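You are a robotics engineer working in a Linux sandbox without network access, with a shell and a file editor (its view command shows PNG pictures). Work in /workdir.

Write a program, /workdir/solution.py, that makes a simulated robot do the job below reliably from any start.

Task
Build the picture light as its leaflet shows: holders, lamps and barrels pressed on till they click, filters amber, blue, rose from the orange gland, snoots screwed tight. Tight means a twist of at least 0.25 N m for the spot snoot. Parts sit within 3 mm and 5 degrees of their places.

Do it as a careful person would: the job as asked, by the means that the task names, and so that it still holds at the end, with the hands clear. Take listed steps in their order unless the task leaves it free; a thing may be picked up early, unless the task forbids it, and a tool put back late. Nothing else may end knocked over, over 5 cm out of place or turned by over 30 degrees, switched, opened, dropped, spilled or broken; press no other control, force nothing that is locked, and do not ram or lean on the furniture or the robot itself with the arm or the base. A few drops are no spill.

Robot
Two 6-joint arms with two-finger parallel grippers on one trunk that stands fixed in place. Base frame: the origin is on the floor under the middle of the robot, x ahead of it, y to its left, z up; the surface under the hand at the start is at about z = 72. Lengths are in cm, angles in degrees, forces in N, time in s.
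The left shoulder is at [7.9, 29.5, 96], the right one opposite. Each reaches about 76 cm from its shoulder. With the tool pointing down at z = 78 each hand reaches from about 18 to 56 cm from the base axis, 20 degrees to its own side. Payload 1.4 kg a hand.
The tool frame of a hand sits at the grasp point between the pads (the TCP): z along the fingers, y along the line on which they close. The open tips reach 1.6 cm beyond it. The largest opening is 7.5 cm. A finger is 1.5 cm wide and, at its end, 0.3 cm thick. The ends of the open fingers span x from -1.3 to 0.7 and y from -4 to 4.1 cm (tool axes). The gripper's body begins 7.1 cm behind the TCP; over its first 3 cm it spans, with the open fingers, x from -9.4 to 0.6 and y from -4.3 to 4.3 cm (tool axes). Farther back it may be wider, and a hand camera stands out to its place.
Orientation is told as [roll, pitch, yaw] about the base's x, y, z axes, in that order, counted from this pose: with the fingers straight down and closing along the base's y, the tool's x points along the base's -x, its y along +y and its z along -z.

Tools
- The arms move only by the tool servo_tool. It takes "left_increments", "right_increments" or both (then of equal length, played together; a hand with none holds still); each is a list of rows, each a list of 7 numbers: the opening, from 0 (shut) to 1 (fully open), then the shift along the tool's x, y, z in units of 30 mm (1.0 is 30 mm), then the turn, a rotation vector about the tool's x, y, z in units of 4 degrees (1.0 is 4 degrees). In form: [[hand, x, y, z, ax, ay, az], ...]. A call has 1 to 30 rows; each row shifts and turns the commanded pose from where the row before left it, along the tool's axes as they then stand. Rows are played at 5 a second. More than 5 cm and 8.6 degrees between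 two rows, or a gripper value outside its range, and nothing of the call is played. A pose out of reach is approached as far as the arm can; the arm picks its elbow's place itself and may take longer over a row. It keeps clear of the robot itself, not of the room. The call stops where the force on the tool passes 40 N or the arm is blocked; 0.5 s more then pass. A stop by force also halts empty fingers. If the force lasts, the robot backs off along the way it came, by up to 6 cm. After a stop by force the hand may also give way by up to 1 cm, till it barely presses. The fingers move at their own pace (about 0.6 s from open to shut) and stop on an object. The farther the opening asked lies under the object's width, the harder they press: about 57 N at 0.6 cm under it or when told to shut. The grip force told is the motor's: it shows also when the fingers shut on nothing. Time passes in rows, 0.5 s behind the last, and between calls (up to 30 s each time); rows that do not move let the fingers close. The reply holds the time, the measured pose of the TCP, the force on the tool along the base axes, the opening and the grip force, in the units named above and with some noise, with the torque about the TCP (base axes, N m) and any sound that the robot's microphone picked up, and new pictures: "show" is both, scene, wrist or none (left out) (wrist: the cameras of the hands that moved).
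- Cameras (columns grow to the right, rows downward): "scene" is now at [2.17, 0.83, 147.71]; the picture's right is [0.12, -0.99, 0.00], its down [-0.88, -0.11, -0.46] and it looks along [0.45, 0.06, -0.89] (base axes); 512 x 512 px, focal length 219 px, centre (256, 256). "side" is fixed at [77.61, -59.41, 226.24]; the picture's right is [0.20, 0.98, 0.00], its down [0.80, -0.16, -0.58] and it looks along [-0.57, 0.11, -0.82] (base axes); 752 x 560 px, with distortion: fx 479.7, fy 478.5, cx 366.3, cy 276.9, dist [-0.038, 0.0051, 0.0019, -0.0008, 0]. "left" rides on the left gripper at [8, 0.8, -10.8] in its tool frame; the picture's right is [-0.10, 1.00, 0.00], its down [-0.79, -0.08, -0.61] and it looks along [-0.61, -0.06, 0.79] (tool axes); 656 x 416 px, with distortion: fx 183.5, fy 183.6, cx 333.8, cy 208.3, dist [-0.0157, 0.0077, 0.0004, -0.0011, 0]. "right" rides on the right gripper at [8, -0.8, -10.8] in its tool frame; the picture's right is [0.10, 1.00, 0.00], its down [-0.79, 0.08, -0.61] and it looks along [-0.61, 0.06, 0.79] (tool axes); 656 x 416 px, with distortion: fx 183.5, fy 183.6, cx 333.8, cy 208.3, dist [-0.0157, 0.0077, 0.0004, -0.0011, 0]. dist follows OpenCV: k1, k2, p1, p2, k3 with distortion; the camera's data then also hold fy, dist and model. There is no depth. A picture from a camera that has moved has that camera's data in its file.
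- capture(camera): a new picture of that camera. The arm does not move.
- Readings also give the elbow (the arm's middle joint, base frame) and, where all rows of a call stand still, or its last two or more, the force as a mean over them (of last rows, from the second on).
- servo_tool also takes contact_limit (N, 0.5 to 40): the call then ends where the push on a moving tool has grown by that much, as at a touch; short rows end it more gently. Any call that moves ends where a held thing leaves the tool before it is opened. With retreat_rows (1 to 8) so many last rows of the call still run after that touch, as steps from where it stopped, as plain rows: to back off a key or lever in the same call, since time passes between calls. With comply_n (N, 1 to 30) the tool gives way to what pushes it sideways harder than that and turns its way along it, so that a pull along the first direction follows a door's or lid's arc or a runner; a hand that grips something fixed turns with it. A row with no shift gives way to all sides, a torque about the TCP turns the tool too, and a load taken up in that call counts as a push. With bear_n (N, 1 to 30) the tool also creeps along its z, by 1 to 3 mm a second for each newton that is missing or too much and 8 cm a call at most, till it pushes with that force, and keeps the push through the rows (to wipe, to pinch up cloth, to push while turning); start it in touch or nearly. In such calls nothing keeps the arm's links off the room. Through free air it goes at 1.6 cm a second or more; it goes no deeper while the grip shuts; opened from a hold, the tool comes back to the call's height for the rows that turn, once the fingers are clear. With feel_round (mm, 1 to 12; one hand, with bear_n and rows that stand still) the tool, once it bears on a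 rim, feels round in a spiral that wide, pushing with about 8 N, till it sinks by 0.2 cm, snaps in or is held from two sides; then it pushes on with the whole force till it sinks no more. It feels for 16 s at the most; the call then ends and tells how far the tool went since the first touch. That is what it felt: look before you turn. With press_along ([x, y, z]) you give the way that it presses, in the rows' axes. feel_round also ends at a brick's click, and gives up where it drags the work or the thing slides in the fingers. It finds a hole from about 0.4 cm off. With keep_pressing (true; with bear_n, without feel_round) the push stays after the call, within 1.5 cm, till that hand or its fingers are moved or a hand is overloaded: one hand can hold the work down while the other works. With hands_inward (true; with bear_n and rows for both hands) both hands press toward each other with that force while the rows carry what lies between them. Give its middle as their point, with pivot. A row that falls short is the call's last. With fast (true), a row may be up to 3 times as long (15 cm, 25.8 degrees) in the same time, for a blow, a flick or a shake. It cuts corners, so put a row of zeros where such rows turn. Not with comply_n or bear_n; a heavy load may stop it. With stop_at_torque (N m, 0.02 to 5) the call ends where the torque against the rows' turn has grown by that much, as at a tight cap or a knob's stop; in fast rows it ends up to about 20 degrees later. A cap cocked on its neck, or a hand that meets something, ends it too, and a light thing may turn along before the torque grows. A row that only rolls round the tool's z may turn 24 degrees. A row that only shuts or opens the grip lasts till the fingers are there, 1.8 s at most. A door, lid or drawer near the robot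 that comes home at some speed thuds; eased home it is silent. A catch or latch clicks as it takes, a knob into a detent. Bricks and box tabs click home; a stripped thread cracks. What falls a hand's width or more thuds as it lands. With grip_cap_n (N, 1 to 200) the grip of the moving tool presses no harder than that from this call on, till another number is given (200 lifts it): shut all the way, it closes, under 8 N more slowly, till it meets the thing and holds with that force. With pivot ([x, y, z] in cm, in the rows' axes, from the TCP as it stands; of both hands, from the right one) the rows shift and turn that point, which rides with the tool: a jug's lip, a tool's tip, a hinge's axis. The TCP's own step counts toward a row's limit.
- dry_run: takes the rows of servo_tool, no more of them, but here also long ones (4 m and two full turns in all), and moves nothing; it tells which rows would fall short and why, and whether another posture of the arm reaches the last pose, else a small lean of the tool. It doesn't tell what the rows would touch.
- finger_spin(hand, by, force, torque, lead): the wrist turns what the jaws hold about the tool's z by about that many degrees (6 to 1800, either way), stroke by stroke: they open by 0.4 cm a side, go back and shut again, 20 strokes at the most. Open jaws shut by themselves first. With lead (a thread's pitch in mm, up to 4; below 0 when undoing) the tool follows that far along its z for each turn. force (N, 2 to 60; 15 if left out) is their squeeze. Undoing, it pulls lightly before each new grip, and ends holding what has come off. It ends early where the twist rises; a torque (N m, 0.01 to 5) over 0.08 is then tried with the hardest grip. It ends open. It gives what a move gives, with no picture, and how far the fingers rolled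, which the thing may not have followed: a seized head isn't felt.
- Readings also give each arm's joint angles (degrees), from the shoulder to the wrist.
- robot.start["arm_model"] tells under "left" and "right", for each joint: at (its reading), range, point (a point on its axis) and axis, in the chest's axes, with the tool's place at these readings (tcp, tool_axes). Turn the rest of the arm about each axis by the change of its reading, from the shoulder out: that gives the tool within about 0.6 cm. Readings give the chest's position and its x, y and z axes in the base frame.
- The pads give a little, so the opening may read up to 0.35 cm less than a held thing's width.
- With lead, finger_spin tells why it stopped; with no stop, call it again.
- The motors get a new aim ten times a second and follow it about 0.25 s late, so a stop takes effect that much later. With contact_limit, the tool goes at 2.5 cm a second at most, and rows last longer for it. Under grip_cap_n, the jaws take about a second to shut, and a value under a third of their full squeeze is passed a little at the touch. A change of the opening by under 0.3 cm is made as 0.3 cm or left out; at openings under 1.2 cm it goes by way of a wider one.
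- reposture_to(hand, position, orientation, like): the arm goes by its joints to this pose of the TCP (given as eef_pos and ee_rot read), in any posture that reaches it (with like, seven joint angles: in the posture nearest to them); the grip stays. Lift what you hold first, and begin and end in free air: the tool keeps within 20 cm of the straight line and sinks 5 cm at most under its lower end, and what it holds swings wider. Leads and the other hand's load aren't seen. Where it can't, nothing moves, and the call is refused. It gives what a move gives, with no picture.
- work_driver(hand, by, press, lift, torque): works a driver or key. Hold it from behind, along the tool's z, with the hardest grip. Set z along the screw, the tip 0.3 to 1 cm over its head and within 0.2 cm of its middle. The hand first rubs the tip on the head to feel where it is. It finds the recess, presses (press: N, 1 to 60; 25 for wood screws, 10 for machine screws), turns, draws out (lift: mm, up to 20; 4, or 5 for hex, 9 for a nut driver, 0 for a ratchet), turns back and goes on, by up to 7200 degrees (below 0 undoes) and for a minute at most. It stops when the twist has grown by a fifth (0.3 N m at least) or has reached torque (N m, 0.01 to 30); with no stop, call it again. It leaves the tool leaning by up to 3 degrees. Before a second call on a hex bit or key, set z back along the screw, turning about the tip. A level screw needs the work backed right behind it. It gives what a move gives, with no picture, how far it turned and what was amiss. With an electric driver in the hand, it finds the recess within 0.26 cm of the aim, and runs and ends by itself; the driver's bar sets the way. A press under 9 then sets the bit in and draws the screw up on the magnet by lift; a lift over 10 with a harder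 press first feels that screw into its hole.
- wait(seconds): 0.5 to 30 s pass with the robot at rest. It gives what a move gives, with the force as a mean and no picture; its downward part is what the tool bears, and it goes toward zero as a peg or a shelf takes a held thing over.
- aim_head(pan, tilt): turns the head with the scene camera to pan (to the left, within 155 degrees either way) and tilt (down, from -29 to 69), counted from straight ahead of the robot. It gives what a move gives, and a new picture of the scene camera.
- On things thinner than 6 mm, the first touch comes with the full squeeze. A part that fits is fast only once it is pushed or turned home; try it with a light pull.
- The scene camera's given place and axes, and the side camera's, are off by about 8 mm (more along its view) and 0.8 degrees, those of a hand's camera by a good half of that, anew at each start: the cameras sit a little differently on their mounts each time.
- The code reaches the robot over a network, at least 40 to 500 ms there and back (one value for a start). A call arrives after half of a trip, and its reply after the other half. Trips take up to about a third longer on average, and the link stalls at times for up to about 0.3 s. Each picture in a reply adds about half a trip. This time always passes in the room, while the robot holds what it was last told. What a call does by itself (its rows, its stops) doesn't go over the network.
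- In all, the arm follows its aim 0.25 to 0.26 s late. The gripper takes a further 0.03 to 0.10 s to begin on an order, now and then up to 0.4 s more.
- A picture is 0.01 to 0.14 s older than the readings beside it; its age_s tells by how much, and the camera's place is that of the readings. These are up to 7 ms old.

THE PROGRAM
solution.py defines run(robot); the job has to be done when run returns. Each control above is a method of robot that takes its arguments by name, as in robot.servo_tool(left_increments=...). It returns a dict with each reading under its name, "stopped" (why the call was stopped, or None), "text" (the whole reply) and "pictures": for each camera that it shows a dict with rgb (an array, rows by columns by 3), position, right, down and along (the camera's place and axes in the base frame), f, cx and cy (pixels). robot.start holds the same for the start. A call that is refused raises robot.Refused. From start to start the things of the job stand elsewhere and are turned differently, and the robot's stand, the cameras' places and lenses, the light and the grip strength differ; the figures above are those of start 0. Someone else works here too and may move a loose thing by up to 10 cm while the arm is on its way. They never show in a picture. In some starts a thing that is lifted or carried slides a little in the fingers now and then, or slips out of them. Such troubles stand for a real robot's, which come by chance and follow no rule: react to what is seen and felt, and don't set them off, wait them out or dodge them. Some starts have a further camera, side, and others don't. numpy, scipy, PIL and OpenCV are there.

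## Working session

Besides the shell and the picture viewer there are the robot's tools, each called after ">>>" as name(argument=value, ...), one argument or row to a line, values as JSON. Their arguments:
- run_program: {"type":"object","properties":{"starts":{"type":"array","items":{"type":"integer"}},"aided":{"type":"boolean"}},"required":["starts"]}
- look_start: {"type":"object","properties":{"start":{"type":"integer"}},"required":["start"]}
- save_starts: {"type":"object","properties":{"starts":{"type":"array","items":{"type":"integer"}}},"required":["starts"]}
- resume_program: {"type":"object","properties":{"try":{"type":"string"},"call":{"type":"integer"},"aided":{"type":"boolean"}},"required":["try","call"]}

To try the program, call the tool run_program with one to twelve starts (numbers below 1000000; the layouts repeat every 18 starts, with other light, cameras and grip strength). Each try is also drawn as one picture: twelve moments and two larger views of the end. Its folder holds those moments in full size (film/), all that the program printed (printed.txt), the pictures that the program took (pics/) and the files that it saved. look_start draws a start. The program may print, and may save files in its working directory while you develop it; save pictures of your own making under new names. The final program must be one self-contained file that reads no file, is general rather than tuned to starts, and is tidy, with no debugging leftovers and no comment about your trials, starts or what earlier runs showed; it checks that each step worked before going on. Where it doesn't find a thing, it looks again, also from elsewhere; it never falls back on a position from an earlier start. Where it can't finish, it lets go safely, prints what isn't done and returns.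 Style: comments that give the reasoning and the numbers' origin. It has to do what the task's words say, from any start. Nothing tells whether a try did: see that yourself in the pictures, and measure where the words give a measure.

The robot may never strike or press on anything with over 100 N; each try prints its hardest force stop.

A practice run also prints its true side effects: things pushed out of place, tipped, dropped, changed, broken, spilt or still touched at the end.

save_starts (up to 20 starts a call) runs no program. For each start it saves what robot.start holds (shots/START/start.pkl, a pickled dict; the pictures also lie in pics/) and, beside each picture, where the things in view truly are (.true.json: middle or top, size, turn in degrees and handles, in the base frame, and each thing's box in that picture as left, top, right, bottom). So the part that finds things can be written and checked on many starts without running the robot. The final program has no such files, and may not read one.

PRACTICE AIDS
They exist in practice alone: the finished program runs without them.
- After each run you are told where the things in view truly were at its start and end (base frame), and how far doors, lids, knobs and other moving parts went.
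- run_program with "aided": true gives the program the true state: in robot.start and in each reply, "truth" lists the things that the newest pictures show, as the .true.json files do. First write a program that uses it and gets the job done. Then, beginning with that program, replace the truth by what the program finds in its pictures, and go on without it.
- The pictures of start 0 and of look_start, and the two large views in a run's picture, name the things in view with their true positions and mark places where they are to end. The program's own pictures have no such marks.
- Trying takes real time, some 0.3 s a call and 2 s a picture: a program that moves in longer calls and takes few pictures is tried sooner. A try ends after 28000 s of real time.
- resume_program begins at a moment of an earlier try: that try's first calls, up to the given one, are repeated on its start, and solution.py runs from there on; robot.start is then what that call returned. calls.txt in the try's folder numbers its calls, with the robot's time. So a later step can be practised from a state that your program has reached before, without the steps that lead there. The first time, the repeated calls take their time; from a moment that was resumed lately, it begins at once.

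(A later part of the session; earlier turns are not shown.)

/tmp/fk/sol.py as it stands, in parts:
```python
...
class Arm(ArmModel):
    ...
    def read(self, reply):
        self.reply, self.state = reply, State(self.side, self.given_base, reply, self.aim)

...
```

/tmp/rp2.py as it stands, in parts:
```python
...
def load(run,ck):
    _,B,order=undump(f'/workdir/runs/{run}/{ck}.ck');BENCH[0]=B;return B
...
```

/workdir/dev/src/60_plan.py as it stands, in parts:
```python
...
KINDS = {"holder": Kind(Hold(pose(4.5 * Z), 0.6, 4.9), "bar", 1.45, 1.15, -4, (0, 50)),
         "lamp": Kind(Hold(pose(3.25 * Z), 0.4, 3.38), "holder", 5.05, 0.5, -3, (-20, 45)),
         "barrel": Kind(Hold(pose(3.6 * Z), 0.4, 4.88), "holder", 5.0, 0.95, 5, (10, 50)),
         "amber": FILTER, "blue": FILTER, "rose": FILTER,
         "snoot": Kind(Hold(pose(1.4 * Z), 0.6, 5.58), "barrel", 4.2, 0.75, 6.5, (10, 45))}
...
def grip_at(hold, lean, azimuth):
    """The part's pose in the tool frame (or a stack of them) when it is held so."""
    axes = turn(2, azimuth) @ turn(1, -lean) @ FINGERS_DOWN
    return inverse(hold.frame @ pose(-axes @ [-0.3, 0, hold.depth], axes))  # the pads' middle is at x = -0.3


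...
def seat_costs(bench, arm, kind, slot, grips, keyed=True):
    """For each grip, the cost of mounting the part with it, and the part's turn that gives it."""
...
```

>>> run_program(
  starts=[108,109,110,111,112,113,114,115,116,117,118,119],
  aided=true,
)

```text
start 108: the program ran to its end; ended at 2281 s after 1033 calls; force stops 0; side effects: none; picture: runs/046_start108/film.png
truly, at the start (base frame, cm): ceiling bar middle [34.9, 5.8, 74.5], turned -89.0 degrees; amber filter middle [19.8, 2.1, 73.9], turned -14.0 degrees; blue filter middle [21.2, -6.7, 73.9], turned 89.0 degrees; rose filter middle [45.9, 1.7, 73.9], turned -91.0 degrees; lamp holder middle [22.2, -23.4, 76.2], turned -104.0 degrees; spot lamp middle [47.1, 29.6, 75.0], turned 62.0 degrees; spot barrel middle [18.5, -14.4, 75.7], turned 82.0 degrees; spot snoot middle [19.5, 43.2, 75.0], turned 11.0 degrees; lamp holder middle [45.6, -9.6, 76.2], turned -64.0 degrees; spot lamp middle [25.7, 22.6, 75.0], turned 7.0 degrees; spot barrel middle [35.8, -20.0, 75.7], turned 172.0 degrees; spot snoot middle [46.1, 18.2, 75.0], turned 43.0 degrees; lamp holder middle [40.8, -38.0, 73.9], turned 178.0 degrees; spot lamp middle [21.7, 16.5, 75.0], turned 169.0 degrees; spot barrel middle [46.1, -23.7, 75.7], turned -113.0 degrees; spot snoot middle [36.0, 36.7, 75.0], turned 105.0 degrees
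truly, at the end (base frame, cm): ceiling bar middle [34.8, 5.8, 74.5], turned -89.0 degrees; rose filter middle [35.0, -6.1, 84.7], turned -128.0 degrees; lamp holder middle [35.1, -6.1, 77.6], turned -90.0 degrees; spot lamp middle [35.1, -6.1, 81.4], turned -92.0 degrees; spot barrel middle [34.5, 16.0, 82.1], turned 33.0 degrees; spot snoot middle [35.1, -6.1, 85.6], turned 126.0 degrees; lamp holder middle [34.8, 4.9, 77.6], turned -90.0 degrees; spot lamp middle [34.8, 4.9, 81.4], turned -93.0 degrees; spot barrel middle [34.8, 4.9, 82.1], turned -147.0 degrees; spot snoot middle [34.8, 4.9, 85.6], turned 22.0 degrees; lamp holder middle [34.5, 16.0, 77.6], turned 90.0 degrees; spot barrel middle [35.1, -6.1, 82.1], turned -73.0 degrees; spot snoot middle [34.5, 16.0, 85.6], turned 32.0 degrees; fern stamp middle [30.0, -47.3, 73.2], turned -94.0 degrees; pastel box middle [19.0, -47.3, 73.1], turned -2.0 degrees; shipping label middle [41.8, -51.8, 79.5], turned -90.0 degrees

start 109: the program ran to its end; ended at 2085 s after 962 calls; force stops 0; side effects: none; picture: runs/046_start109/film.png
truly, at the start (base frame, cm): ceiling bar middle [46.3, 7.6, 74.5], turned 95.0 degrees; amber filter middle [37.4, -14.3, 73.9], turned -2.0 degrees; blue filter middle [31.4, -2.6, 73.9], turned 70.0 degrees; rose filter middle [24.3, 5.0, 73.9], turned 133.0 degrees; lamp holder middle [28.7, -24.7, 76.2], turned -20.0 degrees; spot lamp middle [24.2, 20.2, 75.0], turned -142.0 degrees; spot barrel middle [28.7, -12.9, 75.7], turned 116.0 degrees; spot snoot middle [24.5, 37.9, 75.0], turned -171.0 degrees; lamp holder middle [47.2, -25.0, 76.2], turned -117.0 degrees; spot lamp middle [36.9, 25.9, 75.0], turned -144.0 degrees; spot barrel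 middle [48.6, -14.0, 75.7], turned 3.0 degrees; spot snoot middle [38.6, 40.5, 75.0], turned 180.0 degrees; lamp holder middle [46.1, -36.0, 76.2], turned 164.0 degrees; spot lamp middle [30.9, 45.7, 73.3], turned -180.0 degrees; spot barrel middle [35.9, 7.1, 75.7], turned 119.0 degrees; spot snoot middle [51.2, 40.7, 75.0], turned -45.0 degrees
truly, at the end (base frame, cm): ceiling bar middle [46.2, 7.6, 74.5], turned 95.0 degrees; amber filter middle [47.2, -2.4, 84.7], turned 0.0 degrees; blue filter middle [46.2, 8.4, 84.7], turned 100.0 degrees; rose filter middle [45.2, 19.4, 84.7], turned -4.0 degrees; lamp holder middle [45.2, 19.4, 77.6], turned 94.0 degrees; spot barrel middle [46.2, 8.5, 82.1], turned 160.0 degrees; spot snoot middle [45.2, 19.4, 85.6], turned 52.0 degrees; lamp holder middle [46.2, 8.5, 77.6], turned -86.0 degrees; spot lamp middle [46.2, 8.5, 81.4], turned -84.0 degrees; spot barrel middle [47.2, -2.5, 82.1], turned 21.0 degrees; spot snoot middle [46.2, 8.5, 85.6], turned 127.0 degrees; lamp holder middle [47.2, -2.5, 77.6], turned -86.0 degrees; spot lamp middle [47.2, -2.5, 81.4], turned 96.0 degrees; spot barrel middle [45.2, 19.4, 82.1], turned 3.0 degrees; spot snoot middle [47.2, -2.5, 85.6], turned -96.0 degrees; pastel box middle [24.0, -47.3, 73.1], turned -2.0 degrees

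start 110: the program ran to its end; ended at 2098 s after 1062 calls; force stops 0; side effects: none; picture: runs/046_start110/film.png
truly, at the start (base frame, cm): ceiling bar middle [49.2, -1.8, 74.5], turned -92.0 degrees; amber filter middle [39.7, -5.0, 73.9], turned -83.0 degrees; blue filter middle [34.6, -14.9, 73.9], turned 1.0 degrees; rose filter middle [40.6, 8.2, 73.9], turned 99.0 degrees; lamp holder middle [36.6, -44.4, 74.4], turned 134.0 degrees; spot lamp middle [59.4, 14.1, 75.0], turned -118.0 degrees; spot barrel middle [32.8, -23.3, 75.7], turned 161.0 degrees; spot snoot middle [35.1, 35.5, 75.0], turned 80.0 degrees; lamp holder middle [46.0, -45.7, 73.9], turned 178.0 degrees; spot lamp middle [38.7, 15.2, 75.0], turned -124.0 degrees; spot barrel middle [46.0, -28.1, 75.7], turned -92.0 degrees; spot snoot middle [46.4, 31.4, 75.0], turned 168.0 degrees; lamp holder middle [60.8, -18.1, 76.2], turned -19.0 degrees; spot lamp middle [60.9, 1.3, 75.0], turned 122.0 degrees; spot barrel middle [58.4, -29.2, 75.7], turned -121.0 degrees; spot snoot middle [54.9, 33.8, 75.0], turned 169.0 degrees
truly, at the end (base frame, cm): ceiling bar middle [49.2, -1.8, 74.5], turned -92.0 degrees; amber filter middle [49.5, 8.2, 84.7], turned -130.0 degrees; blue filter middle [49.2, -2.7, 84.7], turned -8.0 degrees; rose filter middle [48.7, -13.6, 84.7], turned 132.0 degrees; lamp holder middle [49.1, -2.7, 77.6], turned -93.0 degrees; spot lamp middle [49.5, 8.3, 81.4], turned -93.0 degrees; spot barrel middle [49.5, 8.3, 82.1], turned -168.0 degrees; spot snoot middle [49.5, 8.3, 85.6], turned 13.0 degrees; lamp holder middle [49.5, 8.3, 77.6], turned -93.0 degrees; spot lamp middle [49.1, -2.7, 81.4], turned -93.0 degrees; spot barrel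 middle [48.7, -13.6, 82.1], turned -79.0 degrees; spot snoot middle [49.1, -2.7, 85.6], turned 131.0 degrees; lamp holder middle [48.8, -13.7, 77.6], turned -93.0 degrees; spot lamp middle [48.7, -13.6, 81.5], turned 85.0 degrees; spot barrel middle [49.1, -2.7, 82.1], turned -87.0 degrees; spot snoot middle [48.7, -13.6, 85.6], turned 36.0 degrees

start 111: the program ran to its end; ended at 2946 s after 1347 calls; force stops 0; side effects: none; picture: runs/046_start111/film.png
truly, at the start (base frame, cm): ceiling bar middle [50.0, 0.9, 74.5], turned -91.0 degrees; amber filter middle [37.9, -1.9, 73.9], turned 17.0 degrees; blue filter middle [60.7, -14.2, 73.9], turned 167.0 degrees; rose filter middle [39.8, 16.3, 73.9], turned -142.0 degrees; lamp holder middle [39.0, -18.2, 76.2], turned -12.0 degrees; spot lamp middle [51.0, 21.5, 74.5], turned 21.0 degrees; spot barrel middle [37.1, 5.4, 75.7], turned -11.0 degrees; spot snoot middle [37.8, 37.1, 75.0], turned -169.0 degrees; lamp holder middle [42.1, -27.0, 75.1], turned 6.0 degrees; spot lamp middle [32.5, 13.1, 75.0], turned 18.0 degrees; spot barrel middle [46.2, -21.0, 75.7], turned 88.0 degrees; spot snoot middle [50.5, 41.4, 74.6], turned 87.0 degrees; lamp holder middle [60.8, -44.9, 74.6], turned -84.0 degrees; spot lamp middle [62.8, 14.5, 75.0], turned -168.0 degrees; spot barrel middle [54.6, -24.9, 75.7], turned -118.0 degrees; spot snoot middle [59.1, 35.1, 75.0], turned -66.0 degrees
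truly, at the end (base frame, cm): ceiling bar middle [49.3, 0.9, 74.5], turned -89.0 degrees; amber filter middle [49.1, 11.0, 84.7], turned 60.0 degrees; blue filter middle [49.3, -0.1, 84.7], turned 121.0 degrees; rose filter middle [49.5, -11.0, 84.7], turned -172.0 degrees; lamp holder middle [49.5, -11.0, 77.6], turned 90.0 degrees; spot lamp middle [49.3, 0.0, 81.4], turned 89.0 degrees; spot barrel middle [49.1, 11.0, 82.1], turned 17.0 degrees; spot snoot middle [49.1, 11.0, 85.6], turned 144.0 degrees; lamp holder middle [49.1, 11.0, 77.6], turned -90.0 degrees; spot lamp middle [49.5, -11.0, 81.5], turned -89.0 degrees; spot barrel middle [49.5, -11.0, 82.1], turned 45.0 degrees; spot snoot middle [49.5, -11.0, 85.6], turned -88.0 degrees; lamp holder middle [49.3, 0.0, 77.6], turned -90.0 degrees; spot lamp middle [49.1, 11.0, 81.4], turned -90.0 degrees; spot barrel middle [49.3, 0.0, 82.1], turned -94.0 degrees; spot snoot middle [49.3, -0.1, 85.6], turned -134.0 degrees

start 112: the program ran to its end; ended at 2093 s after 995 calls; force stops 0; side effects: none; picture: runs/046_start112/film.png
truly, at the start (base frame, cm): ceiling bar middle [45.2, 6.3, 74.5], turned -89.0 degrees; amber filter middle [56.2, 19.9, 73.9], turned -113.0 degrees; blue filter middle [32.2, -12.3, 73.9], turned 166.0 degrees; rose filter middle [31.8, 3.0, 73.9], turned 58.0 degrees; lamp holder middle [33.7, -29.3, 76.3], turned -89.0 degrees; spot lamp middle [30.9, 24.3, 75.0], turned -36.0 degrees; spot barrel middle [29.3, -22.0, 75.7], turned 117.0 degrees; spot snoot middle [28.5, 45.9, 74.6], turned -27.0 degrees; lamp holder middle [48.1, -21.4, 76.2], turned 113.0 degrees; spot lamp middle [55.8, 7.8, 75.0], turned 34.0 degrees; spot barrel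 middle [57.2, -19.4, 75.7], turned 38.0 degrees; spot snoot middle [42.1, 39.8, 75.0], turned -179.0 degrees; lamp holder middle [40.8, -19.3, 76.2], turned 88.0 degrees; spot lamp middle [41.2, 26.9, 74.5], turned -170.0 degrees; spot barrel middle [54.6, -11.2, 75.7], turned 48.0 degrees; spot snoot middle [53.4, 42.1, 75.0], turned -24.0 degrees
truly, at the end (base frame, cm): ceiling bar middle [45.1, 6.3, 74.5], turned -89.0 degrees; amber filter middle [45.0, 16.5, 84.7], turned -114.0 degrees; blue filter middle [45.0, 5.5, 84.7], turned -55.0 degrees; rose filter middle [45.1, -5.5, 84.7], turned 16.0 degrees; lamp holder middle [45.0, 16.4, 77.6], turned -91.0 degrees; spot lamp middle [45.0, 16.4, 81.4], turned -93.0 degrees; spot barrel middle [45.0, 16.4, 82.1], turned -176.0 degrees; spot snoot middle [45.1, -5.6, 85.6], turned -75.0 degrees; lamp holder middle [45.2, -5.5, 77.6], turned 90.0 degrees; spot lamp middle [45.1, 5.5, 81.4], turned 92.0 degrees; spot barrel middle [45.2, -5.5, 82.1], turned 54.0 degrees; spot snoot middle [45.0, 16.4, 85.6], turned 134.0 degrees; lamp holder middle [45.1, 5.5, 77.6], turned 89.0 degrees; spot lamp middle [45.2, -5.5, 81.5], turned -93.0 degrees; spot barrel middle [45.1, 5.5, 82.1], turned -166.0 degrees; spot snoot middle [45.1, 5.5, 85.6], turned 41.0 degrees

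start 113: the program ran to its end; ended at 1955 s after 896 calls; force stops 0; side effects: none; picture: runs/046_start113/film.png
truly, at the start (base frame, cm): ceiling bar middle [43.7, 0.4, 74.5], turned -93.0 degrees; amber filter middle [33.0, 4.7, 73.9], turned 34.0 degrees; blue filter middle [35.4, 14.9, 73.9], turned 102.0 degrees; rose filter middle [31.7, -16.8, 73.9], turned -95.0 degrees; lamp holder middle [32.0, -3.4, 76.2], turned 66.0 degrees; spot lamp middle [48.9, 33.4, 75.0], turned 76.0 degrees; spot barrel middle [38.6, -24.1, 75.7], turned -7.0 degrees; spot snoot middle [41.2, 40.7, 74.7], turned -128.0 degrees; lamp holder middle [39.4, -34.9, 76.3], turned -93.0 degrees; spot lamp middle [56.6, 21.0, 75.0], turned 28.0 degrees; spot barrel middle [28.9, -45.3, 74.4], turned -3.0 degrees; spot snoot middle [56.0, 34.6, 75.0], turned 166.0 degrees; lamp holder middle [55.0, -17.9, 76.2], turned 66.0 degrees; spot lamp middle [34.8, 21.3, 75.0], turned 95.0 degrees; spot barrel middle [51.4, -30.0, 75.7], turned -159.0 degrees; spot snoot middle [54.5, 9.9, 75.0], turned 149.0 degrees
truly, at the end (base frame, cm): ceiling bar middle [43.7, 0.3, 74.5], turned -93.0 degrees; blue filter middle [43.6, -0.6, 84.7], turned 88.0 degrees; rose filter middle [43.0, -11.6, 84.7], turned -126.0 degrees; lamp holder middle [44.2, 10.4, 77.6], turned 86.0 degrees; spot lamp middle [43.6, -0.6, 81.4], turned 87.0 degrees; spot barrel middle [43.6, -0.6, 82.1], turned 15.0 degrees; spot snoot middle [43.0, -11.6, 85.6], turned 9.0 degrees; lamp holder middle [43.0, -11.6, 77.6], turned -94.0 degrees; spot lamp middle [44.2, 10.4, 81.4], turned 86.0 degrees; spot barrel middle [44.2, 10.4, 82.1], turned 84.0 degrees; spot snoot middle [43.6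, -0.6, 85.6], turned 128.0 degrees; lamp holder middle [43.6, -0.6, 77.6], turned 86.0 degrees; spot lamp middle [43.0, -11.6, 81.4], turned 87.0 degrees; spot barrel middle [43.0, -11.6, 82.1], turned -134.0 degrees; spot snoot middle [44.2, 10.4, 85.6], turned 159.0 degrees; bag sealer plug middle [27.0, 60.3, 93.8], turned 180.0 degrees

start 114: the program ran to its end; ended at 2593 s after 1428 calls; force stops 0; side effects: none; picture: runs/046_start114/film.png
truly, at the start (base frame, cm): ceiling bar middle [52.4, 0.2, 74.5], turned -90.0 degrees; amber filter middle [61.6, 0.6, 73.9], turned 171.0 degrees; blue filter middle [38.5, 10.0, 73.9], turned -108.0 degrees; rose filter middle [39.2, 29.7, 73.9], turned 13.0 degrees; lamp holder middle [40.3, -35.1, 76.3], turned -90.0 degrees; spot lamp middle [45.3, 19.2, 75.0], turned -11.0 degrees; spot barrel middle [40.4, -22.0, 75.7], turned 150.0 degrees; spot snoot middle [40.4, 40.2, 74.8], turned 71.0 degrees; lamp holder middle [49.4, -44.1, 73.9], turned -172.0 degrees; spot lamp middle [40.5, -0.7, 75.0], turned 15.0 degrees; spot barrel middle [49.9, -26.2, 75.7], turned -90.0 degrees; spot snoot middle [50.0, 33.8, 75.0], turned 180.0 degrees; lamp holder middle [65.5, -42.7, 74.3], turned -131.0 degrees; spot lamp middle [64.4, 18.2, 75.0], turned 33.0 degrees; spot barrel middle [37.4, -13.8, 75.7], turned 104.0 degrees; spot snoot middle [60.6, 36.0, 75.0], turned -140.0 degrees
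truly, at the end (base frame, cm): ceiling bar middle [52.5, 0.2, 74.5], turned -90.0 degrees; amber filter middle [39.3, 17.6, 73.9], turned -137.0 degrees; blue filter middle [38.5, 10.0, 73.9], turned -108.0 degrees; rose filter middle [39.2, 29.7, 73.9], turned 13.0 degrees; lamp holder middle [52.5, -11.6, 77.6], turned -89.0 degrees; spot lamp middle [52.5, -11.6, 81.5], turned -88.0 degrees; spot barrel middle [40.4, -22.0, 75.7], turned 150.0 degrees; spot snoot middle [40.4, 40.3, 74.8], turned 71.0 degrees; lamp holder middle [52.5, -0.7, 77.6], turned -90.0 degrees; spot lamp middle [70.6, 12.4, 73.3], turned -128.0 degrees; spot barrel middle [49.9, -26.2, 75.7], turned -90.0 degrees; spot snoot middle [50.0, 33.8, 75.0], turned 180.0 degrees; lamp holder middle [52.5, 10.3, 77.6], turned -89.0 degrees; spot lamp middle [52.5, 10.3, 81.4], turned 94.0 degrees; spot barrel middle [37.4, -13.8, 75.7], turned 104.0 degrees; spot snoot middle [60.6, 36.0, 75.0], turned -140.0 degrees

start 115: the program ran to its end; ended at 2203 s after 991 calls; force stops 0; side effects: none; picture: runs/046_start115/film.png
truly, at the start (base frame, cm): ceiling bar middle [51.0, 5.9, 74.5], turned -90.0 degrees; amber filter middle [52.2, -20.2, 73.9], turned 117.0 degrees; blue filter middle [61.0, -12.8, 73.9], turned 77.0 degrees; rose filter middle [34.4, 5.8, 73.9], turned -33.0 degrees; lamp holder middle [43.5, -38.3, 73.9], turned -7.0 degrees; spot lamp middle [42.5, -1.5, 75.0], turned 112.0 degrees; spot barrel middle [41.2, -15.2, 75.7], turned 28.0 degrees; spot snoot middle [34.7, 24.1, 75.0], turned -101.0 degrees; lamp holder middle [39.9, -23.4, 76.2], turned -20.0 degrees; spot lamp middle [63.2, 29.1, 75.0], turned -93.0 degrees; spot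 barrel middle [58.6, 3.0, 75.7], turned -88.0 degrees; spot snoot middle [44.0, 43.8, 75.0], turned -109.0 degrees; lamp holder middle [64.7, -38.9, 73.9], turned -97.0 degrees; spot lamp middle [42.0, 23.7, 75.0], turned -57.0 degrees; spot barrel middle [63.3, -22.5, 75.7], turned 78.0 degrees; spot snoot middle [62.3, 37.7, 75.0], turned -176.0 degrees
truly, at the end (base frame, cm): ceiling bar middle [50.8, 5.9, 74.5], turned -90.0 degrees; amber filter middle [50.7, 16.0, 84.7], turned 140.0 degrees; blue filter middle [50.7, 5.0, 84.7], turned 92.0 degrees; rose filter middle [50.7, -5.9, 84.7], turned -58.0 degrees; lamp holder middle [50.8, 16.0, 77.6], turned 89.0 degrees; spot lamp middle [50.7, -6.0, 81.5], turned 89.0 degrees; spot barrel middle [50.8, 5.0, 82.1], turned 45.0 degrees; spot snoot middle [50.7, -6.0, 85.6], turned -139.0 degrees; lamp holder middle [50.7, -6.0, 77.6], turned -91.0 degrees; spot lamp middle [50.8, 16.0, 81.4], turned -89.0 degrees; spot barrel middle [50.8, 16.0, 82.1], turned -117.0 degrees; spot snoot middle [50.8, 16.0, 85.6], turned -100.0 degrees; lamp holder middle [50.8, 5.0, 77.6], turned 89.0 degrees; spot lamp middle [50.8, 5.0, 81.4], turned -89.0 degrees; spot barrel middle [50.7, -6.0, 82.1], turned 92.0 degrees; spot snoot middle [50.8, 5.0, 85.6], turned 133.0 degrees

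start 116: the program ran to its end; ended at 2011 s after 964 calls; force stops 0; side effects: none; picture: runs/046_start116/film.png
truly, at the start (base frame, cm): ceiling bar middle [36.0, 10.9, 74.5], turned -90.0 degrees; amber filter middle [19.8, 14.0, 73.9], turned -179.0 degrees; blue filter middle [35.3, -11.9, 73.9], turned 178.0 degrees; rose filter middle [44.6, 21.8, 73.9], turned -157.0 degrees; lamp holder middle [19.8, -7.2, 76.2], turned 106.0 degrees; spot lamp middle [20.9, 24.0, 75.0], turned 12.0 degrees; spot barrel middle [45.1, 7.4, 75.7], turned 151.0 degrees; spot snoot middle [20.5, 47.1, 75.0], turned 131.0 degrees; lamp holder middle [45.0, -15.5, 76.2], turned -110.0 degrees; spot lamp middle [33.5, 36.0, 75.1], turned -90.0 degrees; spot barrel middle [42.6, -31.8, 75.2], turned 82.0 degrees; spot snoot middle [32.4, 51.3, 74.6], turned -31.0 degrees; lamp holder middle [48.6, -24.2, 76.2], turned 180.0 degrees; spot lamp middle [28.1, 31.6, 74.5], turned -175.0 degrees; spot barrel middle [44.0, -2.9, 75.7], turned -100.0 degrees; spot snoot middle [47.4, 43.3, 75.0], turned 128.0 degrees
truly, at the end (base frame, cm): ceiling bar middle [35.9, 10.9, 74.5], turned -90.0 degrees; amber filter middle [36.0, 21.0, 84.7], turned 141.0 degrees; blue filter middle [36.0, 10.0, 84.7], turned -169.0 degrees; rose filter middle [35.8, -1.1, 84.7], turned -173.0 degrees; lamp holder middle [36.0, 21.0, 77.6], turned 89.0 degrees; spot barrel middle [36.0, 21.0, 82.1], turned 167.0 degrees; spot snoot middle [36.0, 21.0, 85.6], turned 20.0 degrees; lamp holder middle [35.9, -1.1, 77.6], turned -91.0 degrees; spot lamp middle [35.9, 9.9, 81.4], turned -92.0 degrees; spot barrel middle [35.9, 9.9, 82.1], turned -139.0 degrees; spot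 snoot middle [35.8, -1.1, 85.6], turned 149.0 degrees; lamp holder middle [35.9, 9.9, 77.6], turned -91.0 degrees; spot lamp middle [35.9, -1.1, 81.5], turned -90.0 degrees; spot barrel middle [35.9, -1.1, 82.1], turned -76.0 degrees; spot snoot middle [35.9, 9.9, 85.6], turned 86.0 degrees; shipping label middle [41.8, -46.8, 79.5], turned -90.0 degrees

start 117: the program ran to its end; ended at 2697 s after 1282 calls; force stops 0; side effects: none; picture: runs/046_start117/film.png
truly, at the start (base frame, cm): ceiling bar middle [54.6, 1.8, 74.5], turned -92.0 degrees; amber filter middle [39.5, -14.9, 73.9], turned -96.0 degrees; blue filter middle [65.9, -14.3, 73.9], turned -70.0 degrees; rose filter middle [39.7, 9.6, 73.9], turned 74.0 degrees; lamp holder middle [38.3, -47.5, 75.0], turned -92.0 degrees; spot lamp middle [44.0, 23.6, 75.0], turned -17.0 degrees; spot barrel middle [39.7, -26.3, 75.7], turned -97.0 degrees; spot snoot middle [42.3, 37.4, 75.0], turned -132.0 degrees; lamp holder middle [58.5, -21.6, 76.2], turned -178.0 degrees; spot lamp middle [37.8, 23.5, 75.0], turned -18.0 degrees; spot barrel middle [43.6, -6.7, 75.7], turned 28.0 degrees; spot snoot middle [56.6, 36.6, 75.0], turned 124.0 degrees; lamp holder middle [49.0, -20.1, 76.2], turned -176.0 degrees; spot lamp middle [62.6, 12.8, 75.0], turned -164.0 degrees; spot barrel middle [63.8, 1.5, 75.7], turned -52.0 degrees; spot snoot middle [64.8, 19.9, 75.0], turned -12.0 degrees
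truly, at the end (base frame, cm): ceiling bar middle [54.3, 1.7, 74.5], turned -93.0 degrees; amber filter middle [54.8, 11.9, 84.7], turned -71.0 degrees; blue filter middle [54.2, 0.8, 84.7], turned 154.0 degrees; rose filter middle [53.6, -10.2, 84.7], turned 80.0 degrees; lamp holder middle [54.8, 11.8, 77.6], turned 86.0 degrees; spot lamp middle [54.8, 11.8, 81.4], turned -93.0 degrees; spot barrel middle [53.6, -10.2, 82.1], turned -90.0 degrees; spot snoot middle [54.2, 0.8, 85.6], turned -22.0 degrees; lamp holder middle [54.2, 0.8, 77.6], turned 86.0 degrees; spot lamp middle [53.6, -10.2, 81.5], turned -95.0 degrees; spot barrel middle [54.2, 0.8, 82.1], turned 31.0 degrees; spot snoot middle [54.8, 11.8, 85.6], turned 74.0 degrees; lamp holder middle [53.6, -10.2, 77.6], turned 86.0 degrees; spot lamp middle [54.2, 0.8, 81.4], turned 85.0 degrees; spot barrel middle [54.8, 11.8, 82.1], turned -59.0 degrees; spot snoot middle [53.5, -10.1, 85.6], turned -34.0 degrees

start 118: the program ran to its end; ended at 2337 s after 1059 calls; force stops 0; side effects: none; picture: runs/046_start118/film.png
truly, at the start (base frame, cm): ceiling bar middle [39.5, 7.9, 74.5], turned -90.0 degrees; amber filter middle [23.0, 6.9, 73.9], turned 177.0 degrees; blue filter middle [47.5, 18.7, 73.9], turned -180.0 degrees; rose filter middle [29.9, 2.5, 73.9], turned 20.0 degrees; lamp holder middle [25.0, -11.2, 76.2], turned -117.0 degrees; spot lamp middle [28.7, 23.9, 75.0], turned 149.0 degrees; spot barrel middle [51.1, -14.8, 75.7], turned 175.0 degrees; spot snoot middle [23.3, 41.5, 75.0], turned 145.0 degrees; lamp holder middle [41.1, -36.5, 73.9], turned -153.0 degrees; spot lamp middle [20.3, 32.7, 73.9], turned -180.0 degrees; spot barrel middle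 [52.2, -34.4, 75.2], turned 104.0 degrees; spot snoot middle [38.4, 44.4, 75.0], turned -76.0 degrees; lamp holder middle [46.7, -19.9, 75.1], turned -23.0 degrees; spot lamp middle [50.0, 24.9, 75.0], turned 95.0 degrees; spot barrel middle [47.8, 4.8, 75.7], turned -158.0 degrees; spot snoot middle [46.2, 41.6, 75.0], turned -180.0 degrees
truly, at the end (base frame, cm): ceiling bar middle [39.4, 7.9, 74.5], turned -90.0 degrees; amber filter middle [39.4, 18.1, 84.7], turned -166.0 degrees; blue filter middle [39.5, 7.0, 84.7], turned 176.0 degrees; rose filter middle [39.5, -4.0, 84.7], turned -39.0 degrees; lamp holder middle [39.5, -4.0, 77.6], turned -91.0 degrees; spot barrel middle [39.5, -4.0, 82.1], turned -160.0 degrees; spot snoot middle [39.4, 18.2, 85.6], turned 150.0 degrees; lamp holder middle [39.4, 7.0, 77.6], turned -91.0 degrees; spot barrel middle [39.4, 7.0, 82.1], turned -74.0 degrees; spot snoot middle [39.5, -4.0, 85.6], turned -170.0 degrees; lamp holder middle [39.4, 18.1, 77.7], turned -91.0 degrees; spot lamp middle [39.4, 18.1, 81.5], turned 88.0 degrees; spot barrel middle [39.4, 18.1, 82.1], turned -147.0 degrees; spot snoot middle [39.4, 7.0, 85.6], turned 133.0 degrees; bag sealer plug middle [22.0, 65.3, 93.8], turned 180.0 degrees; pastel box middle [24.0, -47.3, 73.1], turned -2.0 degrees

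start 119: the program ran to its end; ended at 1883 s after 981 calls; force stops 0; side effects: none; picture: runs/046_start119/film.png
truly, at the start (base frame, cm): ceiling bar middle [43.9, -2.3, 74.5], turned -88.0 degrees; amber filter middle [32.4, -8.0, 73.9], turned -178.0 degrees; blue filter middle [29.7, -16.3, 73.9], turned -144.0 degrees; rose filter middle [31.7, 14.5, 73.9], turned 29.0 degrees; lamp holder middle [37.2, -45.3, 73.9], turned -8.0 degrees; spot lamp middle [31.3, 6.4, 75.0], turned 43.0 degrees; spot barrel middle [28.4, -29.4, 75.7], turned 45.0 degrees; spot snoot middle [30.5, 32.6, 75.0], turned -179.0 degrees; lamp holder middle [53.3, -23.8, 76.2], turned 130.0 degrees; spot lamp middle [40.6, 19.4, 75.0], turned 120.0 degrees; spot barrel middle [43.1, -24.3, 75.7], turned -160.0 degrees; spot snoot middle [40.0, 32.7, 75.0], turned -179.0 degrees; lamp holder middle [50.7, -36.1, 76.3], turned -89.0 degrees; spot lamp middle [52.5, 12.3, 75.0], turned -106.0 degrees; spot barrel middle [54.9, -8.3, 75.7], turned 50.0 degrees; spot snoot middle [52.7, 19.5, 75.0], turned 11.0 degrees
truly, at the end (base frame, cm): ceiling bar middle [43.8, -2.2, 74.5], turned -88.0 degrees; amber filter middle [43.6, 7.9, 84.7], turned -130.0 degrees; blue filter middle [43.9, -3.1, 84.7], turned 172.0 degrees; rose filter middle [44.1, -14.1, 84.7], turned -8.0 degrees; lamp holder middle [43.6, 7.8, 77.6], turned 90.0 degrees; spot lamp middle [44.1, -14.1, 81.5], turned -90.0 degrees; spot barrel middle [43.9, -3.1, 82.1], turned 13.0 degrees; spot snoot middle [43.6, 7.8, 85.6], turned 65.0 degrees; lamp holder middle [43.9, -3.1, 77.6], turned 90.0 degrees; spot lamp middle [43.6, 7.8, 81.4], turned 90.0 degrees; spot barrel middle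 [44.1, -14.1, 82.1], turned 133.0 degrees; spot snoot middle [44.0, -14.1, 85.6], turned 18.0 degrees; lamp holder middle [44.1, -14.1, 77.6], turned -90.0 degrees; spot lamp middle [43.9, -3.1, 81.4], turned -88.0 degrees; spot barrel middle [43.6, 7.8, 82.1], turned 26.0 degrees; spot snoot middle [43.9, -3.1, 85.6], turned -11.0 degrees
```

```bash
cd /workdir; for s in 108 109 110 111 112 113 114 115 116 117 118 119; do echo "== $s: $(grep -c TROUBLE runs/046_start$s/out.txt)"; grep -E "TROUBLE|GAVE" runs/046_start$s/out.txt | cut -c1-130 | head -12; done
```

```text
== 108: 1
[207 430s] TROUBLE the fingers did not close on the lamp as planned 
== 109: 1
[465 879s] TROUBLE the barrel does not find its socket 
== 110: 2
[229 398s] TROUBLE the holder does not find its socket 
[675 1183s] TROUBLE the fingers did not close on the rose as planned 
== 111: 3
[514 1135s] TROUBLE the lamp does not find its socket 
[783 1608s] TROUBLE the blue is not where it was 
[882 1786s] TROUBLE the blue does not find its socket 
== 112: 1
[485 890s] TROUBLE stopped in row 6 (left hand): the held thing left the tool; the commanded pose is now the measured one 
== 113: 1
[170 302s] TROUBLE the holder is not where it was 
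== 114: 15
[354 678s] TROUBLE the lamp is not where it was 
[587 1099s] TROUBLE the lamp does not find its socket 
[696 1287s] TROUBLE no lamp was found 
[760 1417s] TROUBLE no lamp was found 
[824 1542s] TROUBLE no lamp was found 
[879 1628s] TROUBLE no lamp was found 
[934 1730s] TROUBLE no lamp was found 
[998 1847s] TROUBLE no lamp was found 
[1062 1961s] TROUBLE no lamp was found 
[1117 2057s] TROUBLE no lamp was found 
[1181 2168s] TROUBLE no lamp was found 
[1245 2268s] TROUBLE no lamp was found 
== 115: 1
[776 1620s] TROUBLE the snoot does not find its barrel 
== 116: 1
[509 952s] TROUBLE the fingers did not close on the amber as planned 
== 117: 2
[183 348s] TROUBLE the holder is not where it was 
[796 1496s] TROUBLE the rose does not find its socket 
== 118: 4
[233 496s] TROUBLE stopped in row 6 (right hand): the held thing left the tool; the commanded pose is now the measured one 
[377 814s] TROUBLE a pose was out of reach 
[394 818s] TROUBLE no clear way leads there 
[421 886s] TROUBLE the lamp is not where it was 
== 119: 0
```

```bash
cd /workdir; grep -vE "^\[[0-9]+ [0-9]+s\] (round|reach)" runs/046_start114/out.txt | grep -n "" | sed -n '1,400p' | grep -nE "FETCH|TROUBLE|MOUNT|stop\?|plug|put down" | cut -d: -f2- | cut -c1-140 | head -60
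```

```text
12:[109 204s] FETCH amber [61.83 -1.83 73.9 ] tilt 0 slot None right cost 5.6 lean 45.0 width 4.6
16:[118 234s] stop? 4.0 inf [40.26 15.76 73.2 ] 0
18:[123 243s] put down [-0.09  0.01 -0.04]
20:[126 247s] FETCH holder [ 39.19 -36.69  76.23] tilt 0 slot 2 right cost 0.2 lean 15.0 width 4.9
24:[135 272s] MOUNT holder 2 cost 0.1 spin 180
38:[150 297s] FETCH holder [ 47.83 -45.9   73.62] tilt 67 slot 1 right cost 5.4 lean 75.0 width 4.9
43:[171 336s] stop? 5.2 inf [ 44.74 -12.46  74.03] 68
45:[177 350s] put down [-0.04  0.12 -0.11]
47:[180 354s] FETCH holder [43.9  -9.9  75.09] tilt 67 slot 1 right cost 2.5 lean 35.0 width 4.9
51:[188 367s] MOUNT holder 1 cost 1.0 spin 180
65:[205 397s] FETCH holder [ 63.98 -45.36  74.12] tilt 84 slot 0 right cost 17.8 lean 115.0 width 4.9
69:[215 429s] stop? 12.6 inf [44.25  0.82 74.03] 68
71:[221 442s] put down [-0.11 -0.11 -0.2 ]
73:[224 446s] FETCH holder [44.05  3.39 75.03] tilt 67 slot 0 left cost 8.2 lean -45.0 width 4.9
77:[234 475s] stop? 7.2 inf [ 44.74 -12.46  74.03] 68
79:[239 483s] put down [-0.04  0.01 -0.1 ]
81:[242 487s] FETCH holder [43.59 -9.92 75.1 ] tilt 67 slot 0 right cost 3.9 lean 45.0 width 4.9
85:[252 507s] MOUNT holder 0 cost 3.5 spin 180
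114:[298 583s] FETCH lamp [40.84 -2.4  74.67] tilt 0 slot 2 right cost 1.7 lean 25.0 width 3.38
119:[325 631s] plug 0.31 13.6 [37.95 -0.2  90.87] 17.0
129:[341 662s] FETCH lamp [52.66 -2.75 81.94] tilt 0 slot 1 right cost 3.1 lean 35.0 width 3.38
132:[354 678s] TROUBLE the lamp is not where it was 
139:[407 745s] FETCH lamp [65.18 15.57 74.95] tilt 0 slot 0 left cost 3.9 lean 35.0 width 3.38
143:[421 802s] plug 0.23 22.5 [37.61 -0.07 90.9 ] 17.0
144:[421 802s] MOUNT lamp 0 cost 2.8 spin 180
176:[470 889s] FETCH lamp [46.24 17.3  74.98] tilt 0 slot 2 right cost 4.9 lean 45.0 width 3.38
180:[486 928s] plug 0.5 166.7 [37.65 -0.3  90.69] 17.0
181:[486 928s] MOUNT lamp 2 cost 3.2 spin 180
228:[587 1099s] TROUBLE the lamp does not find its socket 
229:[588 1104s] stop? 7.7 9.8 [43.46 -8.   73.85] 68
231:[594 1116s] put down [-0.05 -0.03  0.48]
233:[597 1120s] FETCH lamp [42.2  -7.23 74.52] tilt 67 slot 2 right cost 3.7 lean 35.0 width 3.38
238:[625 1168s] plug 0.6 174.6 [37.76 -0.14 90.48] 18.0
239:[625 1168s] MOUNT lamp 2 cost 4.4 spin 0
255:[696 1287s] TROUBLE no lamp was found 
258:[760 1417s] TROUBLE no lamp was found 
261:[824 1542s] TROUBLE no lamp was found 
263:[879 1628s] TROUBLE no lamp was found 
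265:[934 1730s] TROUBLE no lamp was found 
268:[998 1847s] TROUBLE no lamp was found 
271:[1062 1961s] TROUBLE no lamp was found 
273:[1117 2057s] TROUBLE no lamp was found 
276:[1181 2168s] TROUBLE no lamp was found 
279:[1245 2268s] TROUBLE no lamp was found 
281:[1300 2364s] TROUBLE no lamp was found 
284:[1364 2469s] TROUBLE no lamp was found 
287:[1428 2593s] TROUBLE no lamp was found 
```

```bash
cd /workdir; sed -n '/^\[298 583s\] FETCH/,/^\[407 745s\] FETCH/p' runs/046_start114/out.txt | cut -c1-170;  sed -n '/^\[486 928s\] MOUNT/,/^\[597 1120s\] FETCH/p' runs/046_start114/out.txt | cut -c1-150; python3 - <<'E'
import pickle
log=pickle.load(open('/workdir/runs/046_start114/log.pkl','rb'))
last=None
for i,e in enumerate(log[:420]):
    if i<320: continue
    for t in e['rep'].get('truth',[]):
        if t['name']=='spot lamp' and not (abs(t['centre'][0]-45.3)<.3 or abs(t['centre'][0]-64.4)<.3):
            s=(t['centre'],t.get('tilt'),t['yaw'])
            if s!=last: print(i,e.get('name'),s)
            last=s
E
```

```text
[298 583s] FETCH lamp [40.84 -2.4  74.67] tilt 0 slot 2 right cost 1.7 lean 25.0 width 3.38
[302 591s] round [0.98 0.82]
[302 591s] seen 1 0.29 [-0.18  0.36  0.01] [ 0.02 -0.02 -0.  ]
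[311 603s] seen 3 0.66 [-0.02 -0.    0.04] [0.01 0.01 0.  ]
[315 607s] round [0.99 0.89]
[316 612s] reach [-0.24 -0.46 -0.26] step [ 0.01  1.78  0.   -1.4  -0.01 -0.01] lag [-0.09  1.47 -0.34 -0.87  0.32  0.13] lean [-0.14  0.23  0.32]
[317 617s] reach [-0.09 -0.11  0.01] step [ 0.01  1.54  0.   -1.22 -0.01 -0.01] lag [ 0.42  1.56  0.06 -1.06 -0.76 -0.51] lean [ 0.52 -0.31 -0.18]
[318 618s] width 3.43
[320 620s] held lamp [0.69 0.69 0.2  0.08 0.19 0.27 0.42 0.17 0.25 0.48 0.08 0.04] lean 25.5 moved [-0.13  0.15  0.07]
[320 620s] round [0.96 0.86]
[325 631s] plug 0.31 13.6 [37.95 -0.2  90.87] 17.0
[331 644s] held lamp [0.75 0.69] lean 25.4 moved [-0.01  0.02  0.  ]
[331 644s] bar 1.0
[331 644s] stack 0.97 [0.75 0.02 0.19] [ 0.07  0.1  -0.02]
[331 644s] hover 0.97 sunk -0.029448318565300724 in-area mm2 71.68 [0.  0.4 0. ]
[333 646s] held lamp [0.69 0.65 0.23 0.19 0.28 0.32 0.26 0.23 0.28 0.22 0.23 0.21] lean 25.4 moved [-0.    0.04 -0.  ]
[333 646s] bar 0.99
[333 646s] stack 0.93 [0.94 0.07 0.26] [ 0.08  0.1  -0.01]
[338 656s] peck 0 aim [0. 4. 0.] reached [0.67 5.63 1.81] chance 0.78 
[339 658s] straight [-0.2  -0.42  0.  ] [-0.05  0.63  0.55] [-6.34 -4.47  6.42]
[341 662s] FETCH lamp [52.66 -2.75 81.94] tilt 0 slot 1 right cost 3.1 lean 35.0 width 3.38
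[345 670s] round [1.   0.94]
[345 670s] seen 1 0.17 [ 0.08 -0.2  -0.  ] [-0.02 -0.    0.  ]
[354 678s] seen 3 0.2 [-0.19 -0.12  0.03] [-0.   -0.01  0.  ]
[354 678s] TROUBLE the lamp is not where it was 
[363 691s] socket fits [(np.float64(0.51), np.float64(0.1), np.float64(0.03)), (np.float64(0.46), np.float64(13.1), np.float64(0.28))]
[363 691s] on socket? 0 0.2
[363 691s] socket fits [(np.float64(0.43), np.float64(0.2), np.float64(0.36)), (np.float64(0.42), np.float64(13.0), np.float64(0.39))]
[363 691s] on socket? 1 0.27
[363 691s] socket fits [(np.float64(0.31), np.float64(0.0), np.float64(0.57)), (np.float64(0.27), np.float64(13.1), np.float64(0.24))]
[363 691s] on socket? 2 0.31
[407 745s] FETCH lamp [65.18 15.57 74.95] tilt 0 slot 0 left cost 3.9 lean 35.0 width 3.38
[486 928s] MOUNT lamp 2 cost 3.2 spin 180
[492 940s] held lamp [0.9  0.89] lean 45.3 moved [-0.    0.    0.01]
[492 940s] bar 1.0
[492 940s] stack 0.93 [-0.28 -0.71  0.31] [ 0.13 -0.06 -0.03]
[492 940s] hover 0.59 sunk 0.3 in-area mm2 1.6 [0.04 0.   0.  ]
[495 944s] held lamp [1.   0.96] lean 45.2 moved [-0.01  0.01  0.  ]
[495 944s] bar 1.0
[495 944s] stack 0.76 [-0.28 -0.33  0.39] [0.09 0.03 0.01]
[500 954s] peck 0 aim [0.4 0.  0. ] reached [-0.37  0.5   1.31] chance 0.11 
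[501 956s] straight [ 0.2   0.04 -0.  ] [-0.1   0.08  0.55] [-4.84 -2.48  6.95]
[502 958s] press 14 [-0.28  0.15  0.31] [ 0.08  0.   12.17] False
[503 959s] press 22 [-0.42  0.16  0.04] [-0.77 -0.81 19.17] False
[504 961s]   | servo_tool stopped in row 5 (right hand): the arm was blocked; the commanded pose is now the measured one
[506 963s] press 28 [-0.    0.01  0.71] [0.  1.  0.8] False
[506 963s] unloaded [-0.    0.01  0.71] [0.  1.  0.8]
[508 965s] held lamp [0.93 0.88] lean 45.1 moved [0.   0.03 0.  ]
[508 965s] bar 1.0
[508 965s] stack 0.73 [-0.12  0.04  0.46] [0.07 0.1  0.02]
[513 974s] peck 1 aim [ 0.8  -0.4   0.52] reached [ 0.12 -0.57  2.37] chance 0.04 
[519 984s] peck 2 aim [-2.    0.8   1.08] reached [-0.07  0.92  2.1 ] chance 0.06 
[522 988s] held lamp [0.99 0.93] lean 45.0 moved [-0.01 -0.04 -0.  ]
[522 988s] bar 1.0
[522 988s] stack 0.71 [-0.12  0.07  0.48] [0.07 0.11 0.03]
[524 992s] peck 3 aim [-2.    1.2   1.33] reached [-1.88  0.65  1.72] chance 0.13 
[525 994s] straight [ 0.24  0.01 -0.  ] [-0.25  0.13  0.57] [-4.91 -2.21  7.07]
[526 996s] press 14 [-0.43  0.12  0.37] [ 0.53  0.36 12.14] False
[527 998s] press 22 [-0.69  0.02 -0.02] [-0.25 -0.01 19.36] False
[528 1000s]   | servo_tool stopped in row 5 (right hand): the arm was blocked; the commanded pose is now the measured one
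[530 1002s] press 28 [-0.16  0.04  0.77] [-1.3 -0.2  0.8] False
[530 1002s] unloaded [-0.16  0.04  0.77] [-1.3 -0.2  0.8]
[532 1004s] held lamp [0.85 0.78] lean 45.1 moved [0.01 0.02 0.  ]
[532 1004s] bar 1.0
[532 1004s] stack 0.72 [-0.2   0.27  0.37] [0.05 0.13 0.03]
[537 1013s] peck 4 aim [ 1.2  -0.4   1.33] reached [-0.72 -0.59  2.22] chance 0.03 
[544 1025s] peck 5 aim [ 1.2  -0.4   1.41] reached [-0.36 -0.73  2.42] chance 0.02 
[547 1029s] held lamp [0.96 0.9 ] lean 45.1 moved [-0.01 -0.02 -0.01]
[547 1029s] bar 1.0
[547 1029s] stack 0.74 [-0.28  0.32  0.24] [0.06 0.11 0.03]
[552 1038s] peck 6 aim [ 1.2 -0.4  1.5] reached [-0.49 -1.56  1.79] chance 0.01 
[559 1050s] peck 7 aim [ 1.2  -0.4   1.48] reached [-0.32 -0.47  2.16] chance 0.02 
[566 1063s] peck 8 aim [ 1.2  -0.4   1.51] reached [-1.02 -1.22  1.79] chance 0.02 
[569 1066s] held lamp [1.04 0.98] lean 45.1 moved [ 0.   -0.01  0.  ]
[569 1066s] bar 0.99
[569 1066s] stack 0.71 [-0.17  0.67  0.49] [0.05 0.16 0.04]
[574 1076s] peck 9 aim [ 1.2  -0.4   1.49] reached [-0.4  -1.3   1.79] chance 0.01 
[580 1086s] peck 10 aim [ 1.2  -0.4   1.48] reached [-0.48  1.2   1.89] chance 0.03 
[587 1099s] peck 11 aim [ 1.2  -0.4   1.49] reached [1.64 0.41 4.65] chance 0.0 
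[587 1099s] TROUBLE the lamp does not find its socket 
[588 1104s] stop? 7.7 9.8 [43.46 -8.   73.85] 68
[593 1113s] held lamp [0.98 0.87] lean 45.0 moved [ 0.01 -0.01 -0.03]
[593 1113s] round [0.93 0.43]
[594 1116s] put down [-0.05 -0.03  0.48]
[597 1120s] round [0.98 0.79]
[597 1120s] seen 1 0.33 [-0.04 -0.33  0.01] [0.05 0.05 0.93]
[597 1120s] FETCH lamp [42.2  -7.23 74.52] tilt 67 slot 2 right cost 3.7 lean 35.0 width 3.38
320 None ([40.8, -0.9, 78.9], 11, 15.0)
322 None ([37.2, -0.7, 91.7], 90, -11.0)
327 None ([37.2, -0.8, 91.7], 90, -11.0)
329 None ([52.2, -1.0, 85.5], 12, 10.0)
332 None ([52.3, -0.8, 82.8], 11, 10.0)
334 None ([52.2, -0.6, 82.9], 12, 10.0)
335 None ([52.3, -0.6, 82.9], 12, 10.0)
336 None ([52.2, -0.5, 82.9], 12, 10.0)
337 None ([52.3, -0.2, 83.0], 12, 10.0)
338 None ([52.2, -0.3, 82.3], 12, 10.0)
339 None ([52.3, -0.2, 82.3], 10, 10.0)
340 None ([52.5, -0.9, 81.9], 46, 7.0)
341 None ([52.0, -1.7, 81.9], 68, 14.0)
418 None ([37.4, 3.3, 91.7], 80, 34.0)
419 None ([52.0, -1.7, 81.9], 68, 14.0)
419 None ([37.4, 3.3, 91.7], 80, 34.0)
```

```bash
cd /workdir; cat > /tmp/rp4.py <<'E'
exec(open('/tmp/rp2.py').read().split("if __name__")[0])
for run in ('046_start114','046_start117','046_start115'):
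    B=load(run,'n3');print(run,B.bar.frame[:3,3])
    hold=KINDS['lamp'].hold;leans=np.arange(-25,56,10);az=np.arange(0,180,10)
    for slot in range(3):
        best=np.full((len(az)),np.inf);who=['']*len(az)
        for arm in B.arms:
            G=np.array([grip_at(hold,l,a) for l in leans for a in az])
            c=seat_costs(B,arm,'lamp',slot,G)[0].reshape(len(leans),-1)
            for j in range(len(az)):
                if c[:,j].min()<best[j]: best[j]=c[:,j].min();who[j]=arm.side[0]+'%d'%leans[c[:,j].argmin()]
        print(slot,' '.join('%4.0f%-4s'%(min(b,99),w) for b,w in zip(best,who)))
print(grip_at(hold,0,0).round(2))
E
OMP_NUM_THREADS=1 python3 /tmp/rp4.py; grep -hE "MOUNT lamp" runs/04[3456]_start*/out.txt | awk '{print int($7)}' | sort -n | uniq -c; for f in runs/04[0-6]_start*/out.txt; do awk -v f=$f '/plug /{p=1;l=$0;next} p&&/held lamp/{print f,l} {p=0}' $f; done | cut -c1-120
```

```text
046_start114 [52.57 -2.76 73.2 ]
0    1l-15    1l35     1l25     0l25     0l25     0l25     0l25     0l25     0l25     0l25     0l25     0l25     1l25     1l35     3r45     3r45     3r45     4r45 
1    2r35     3l45     2l35     1l35     1l35     1l35     1l35     1l35     1l35     1r35     1r25     0r25     0r25     0r25     0r25     1r25     1r35     1r35 
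2    1r25     1r-15   99        2r-15    1r-15    1r25     0r25     0r15     0r15     0r15     0r15     0r15     0r15     0r15     0r15     0r15     0r15     0r25 
046_start117 [55.    0.02 73.2 ]
0    5l45     2l35     1l35     1l25     0l25     0l25     0l25     0l25     0l25     0l25     0l25     0l25     1l25     1l35     3l-25   99       99       99    
1    5r45     3l45     3l35     1l35     1l35     1l35     1l35     1l35     1l35     1l35     1r35     1r35     1r35     1r35     1r35     1r35     2r35     3r45 
2    1r-15   99       99        4l45     3l45     1r-15    1r25     0r25     0r25     0r25     0r25     0r25     0r25     0r25     0r25     0r25     0r25     1r25 
046_start115 [51.1   6.98 73.2 ]
0    0l-15    0l15     0l15     0l15     0l15     0l15     0l15     0l15     0l15     0l15     0l15     0l15     0l15     0l15     0l15     1l-15    1l-5     1l-15
1    1l25     0l25     0l25     0l25     0l25     0l25     0l25     0l25     0l25     0l25     0l25     0l25     1l25     1l-15    1r35     1r35     3r35     1l-15
2    2r35     2l35     1l35     1l35     1l35     1l35     1l35     1r25     0r25     0r25     0r25     0r25     0r25     0r25     0r25     0r25     1r25     1r35 
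[[-1.   -0.   -0.   -0.3 ]
 [ 0.    1.    0.    0.  ]
 [-0.   -0.   -1.    3.65]
 [ 0.    0.    0.    1.  ]]
    101 0
     32 1
      7 2
      4 3
      4 4
      1 5
      1 9
runs/042_start67/out.txt [280 464s] plug 0.2 -1.3
runs/043_start78/out.txt [347 690s] plug 0.44 15.8 [37.85 -0.11 90.58] 19.0
runs/043_start78/out.txt [586 1138s] plug 0.44 125.9 [37.84  0.33 90.32] 20.0
runs/043_start78/out.txt [686 1321s] plug 0.6 176.5 [37.99  0.58 90.21] 20.0
runs/043_start78/out.txt [814 1556s] plug 0.63 -0.4 [37.26  0.44 90.52] 19.0
runs/043_start81/out.txt [572 1164s] plug 0.36 16.2 [37.86  0.21 90.88] 17.0
runs/043_start81/out.txt [672 1359s] plug 0.59 176.9 [37.81  0.17 90.62] 17.0
runs/043_start81/out.txt [799 1617s] plug 0.53 177.8 [37.57  0.16 89.88] 17.0
runs/043_start82/out.txt [533 1104s] plug 0.52 1.4 [37.58  0.   89.66] 17.0
runs/043_start82/out.txt [640 1307s] plug 0.43 0.3 [37.72  0.13 90.77] 17.0
runs/043_start82/out.txt [770 1562s] plug 0.54 -1.2 [37.83 -0.19 90.15] 18.0
runs/044_start85/out.txt [296 577s] plug 0.48 78.0 [37.88  0.1  90.64] 17.0
runs/044_start91/out.txt [1285 2306s] plug 0.2 176.8 [37.87  0.21 90.65] 16.0
runs/045_start103/out.txt [281 602s] plug 0.36 88.4 [37.61  0.29 90.  ] 19.0
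runs/045_start96/out.txt [393 858s] plug 0.39 13.9 [37.74 -0.11 90.38] 16.0
runs/045_start98/out.txt [306 641s] plug 0.47 171.1 [37.7  -0.07 90.04] 19.0
runs/045_start99/out.txt [314 682s] plug 0.34 14.7 [37.71  0.2  89.91] 19.0
runs/045_start99/out.txt [393 832s] plug 0.27 -0.4 [37.73  0.08 90.89] 18.0
runs/046_start108/out.txt [393 813s] plug 0.48 172.4 [37.72 -0.09 90.02] 16.0
runs/046_start114/out.txt [325 631s] plug 0.31 13.6 [37.95 -0.2  90.87] 17.0
runs/046_start116/out.txt [303 572s] plug 0.5 162.2 [37.57  0.01 90.36] 17.0
runs/046_start117/out.txt [448 871s] plug 0.44 2.4 [37.87  0.37 90.75] 18.0
```

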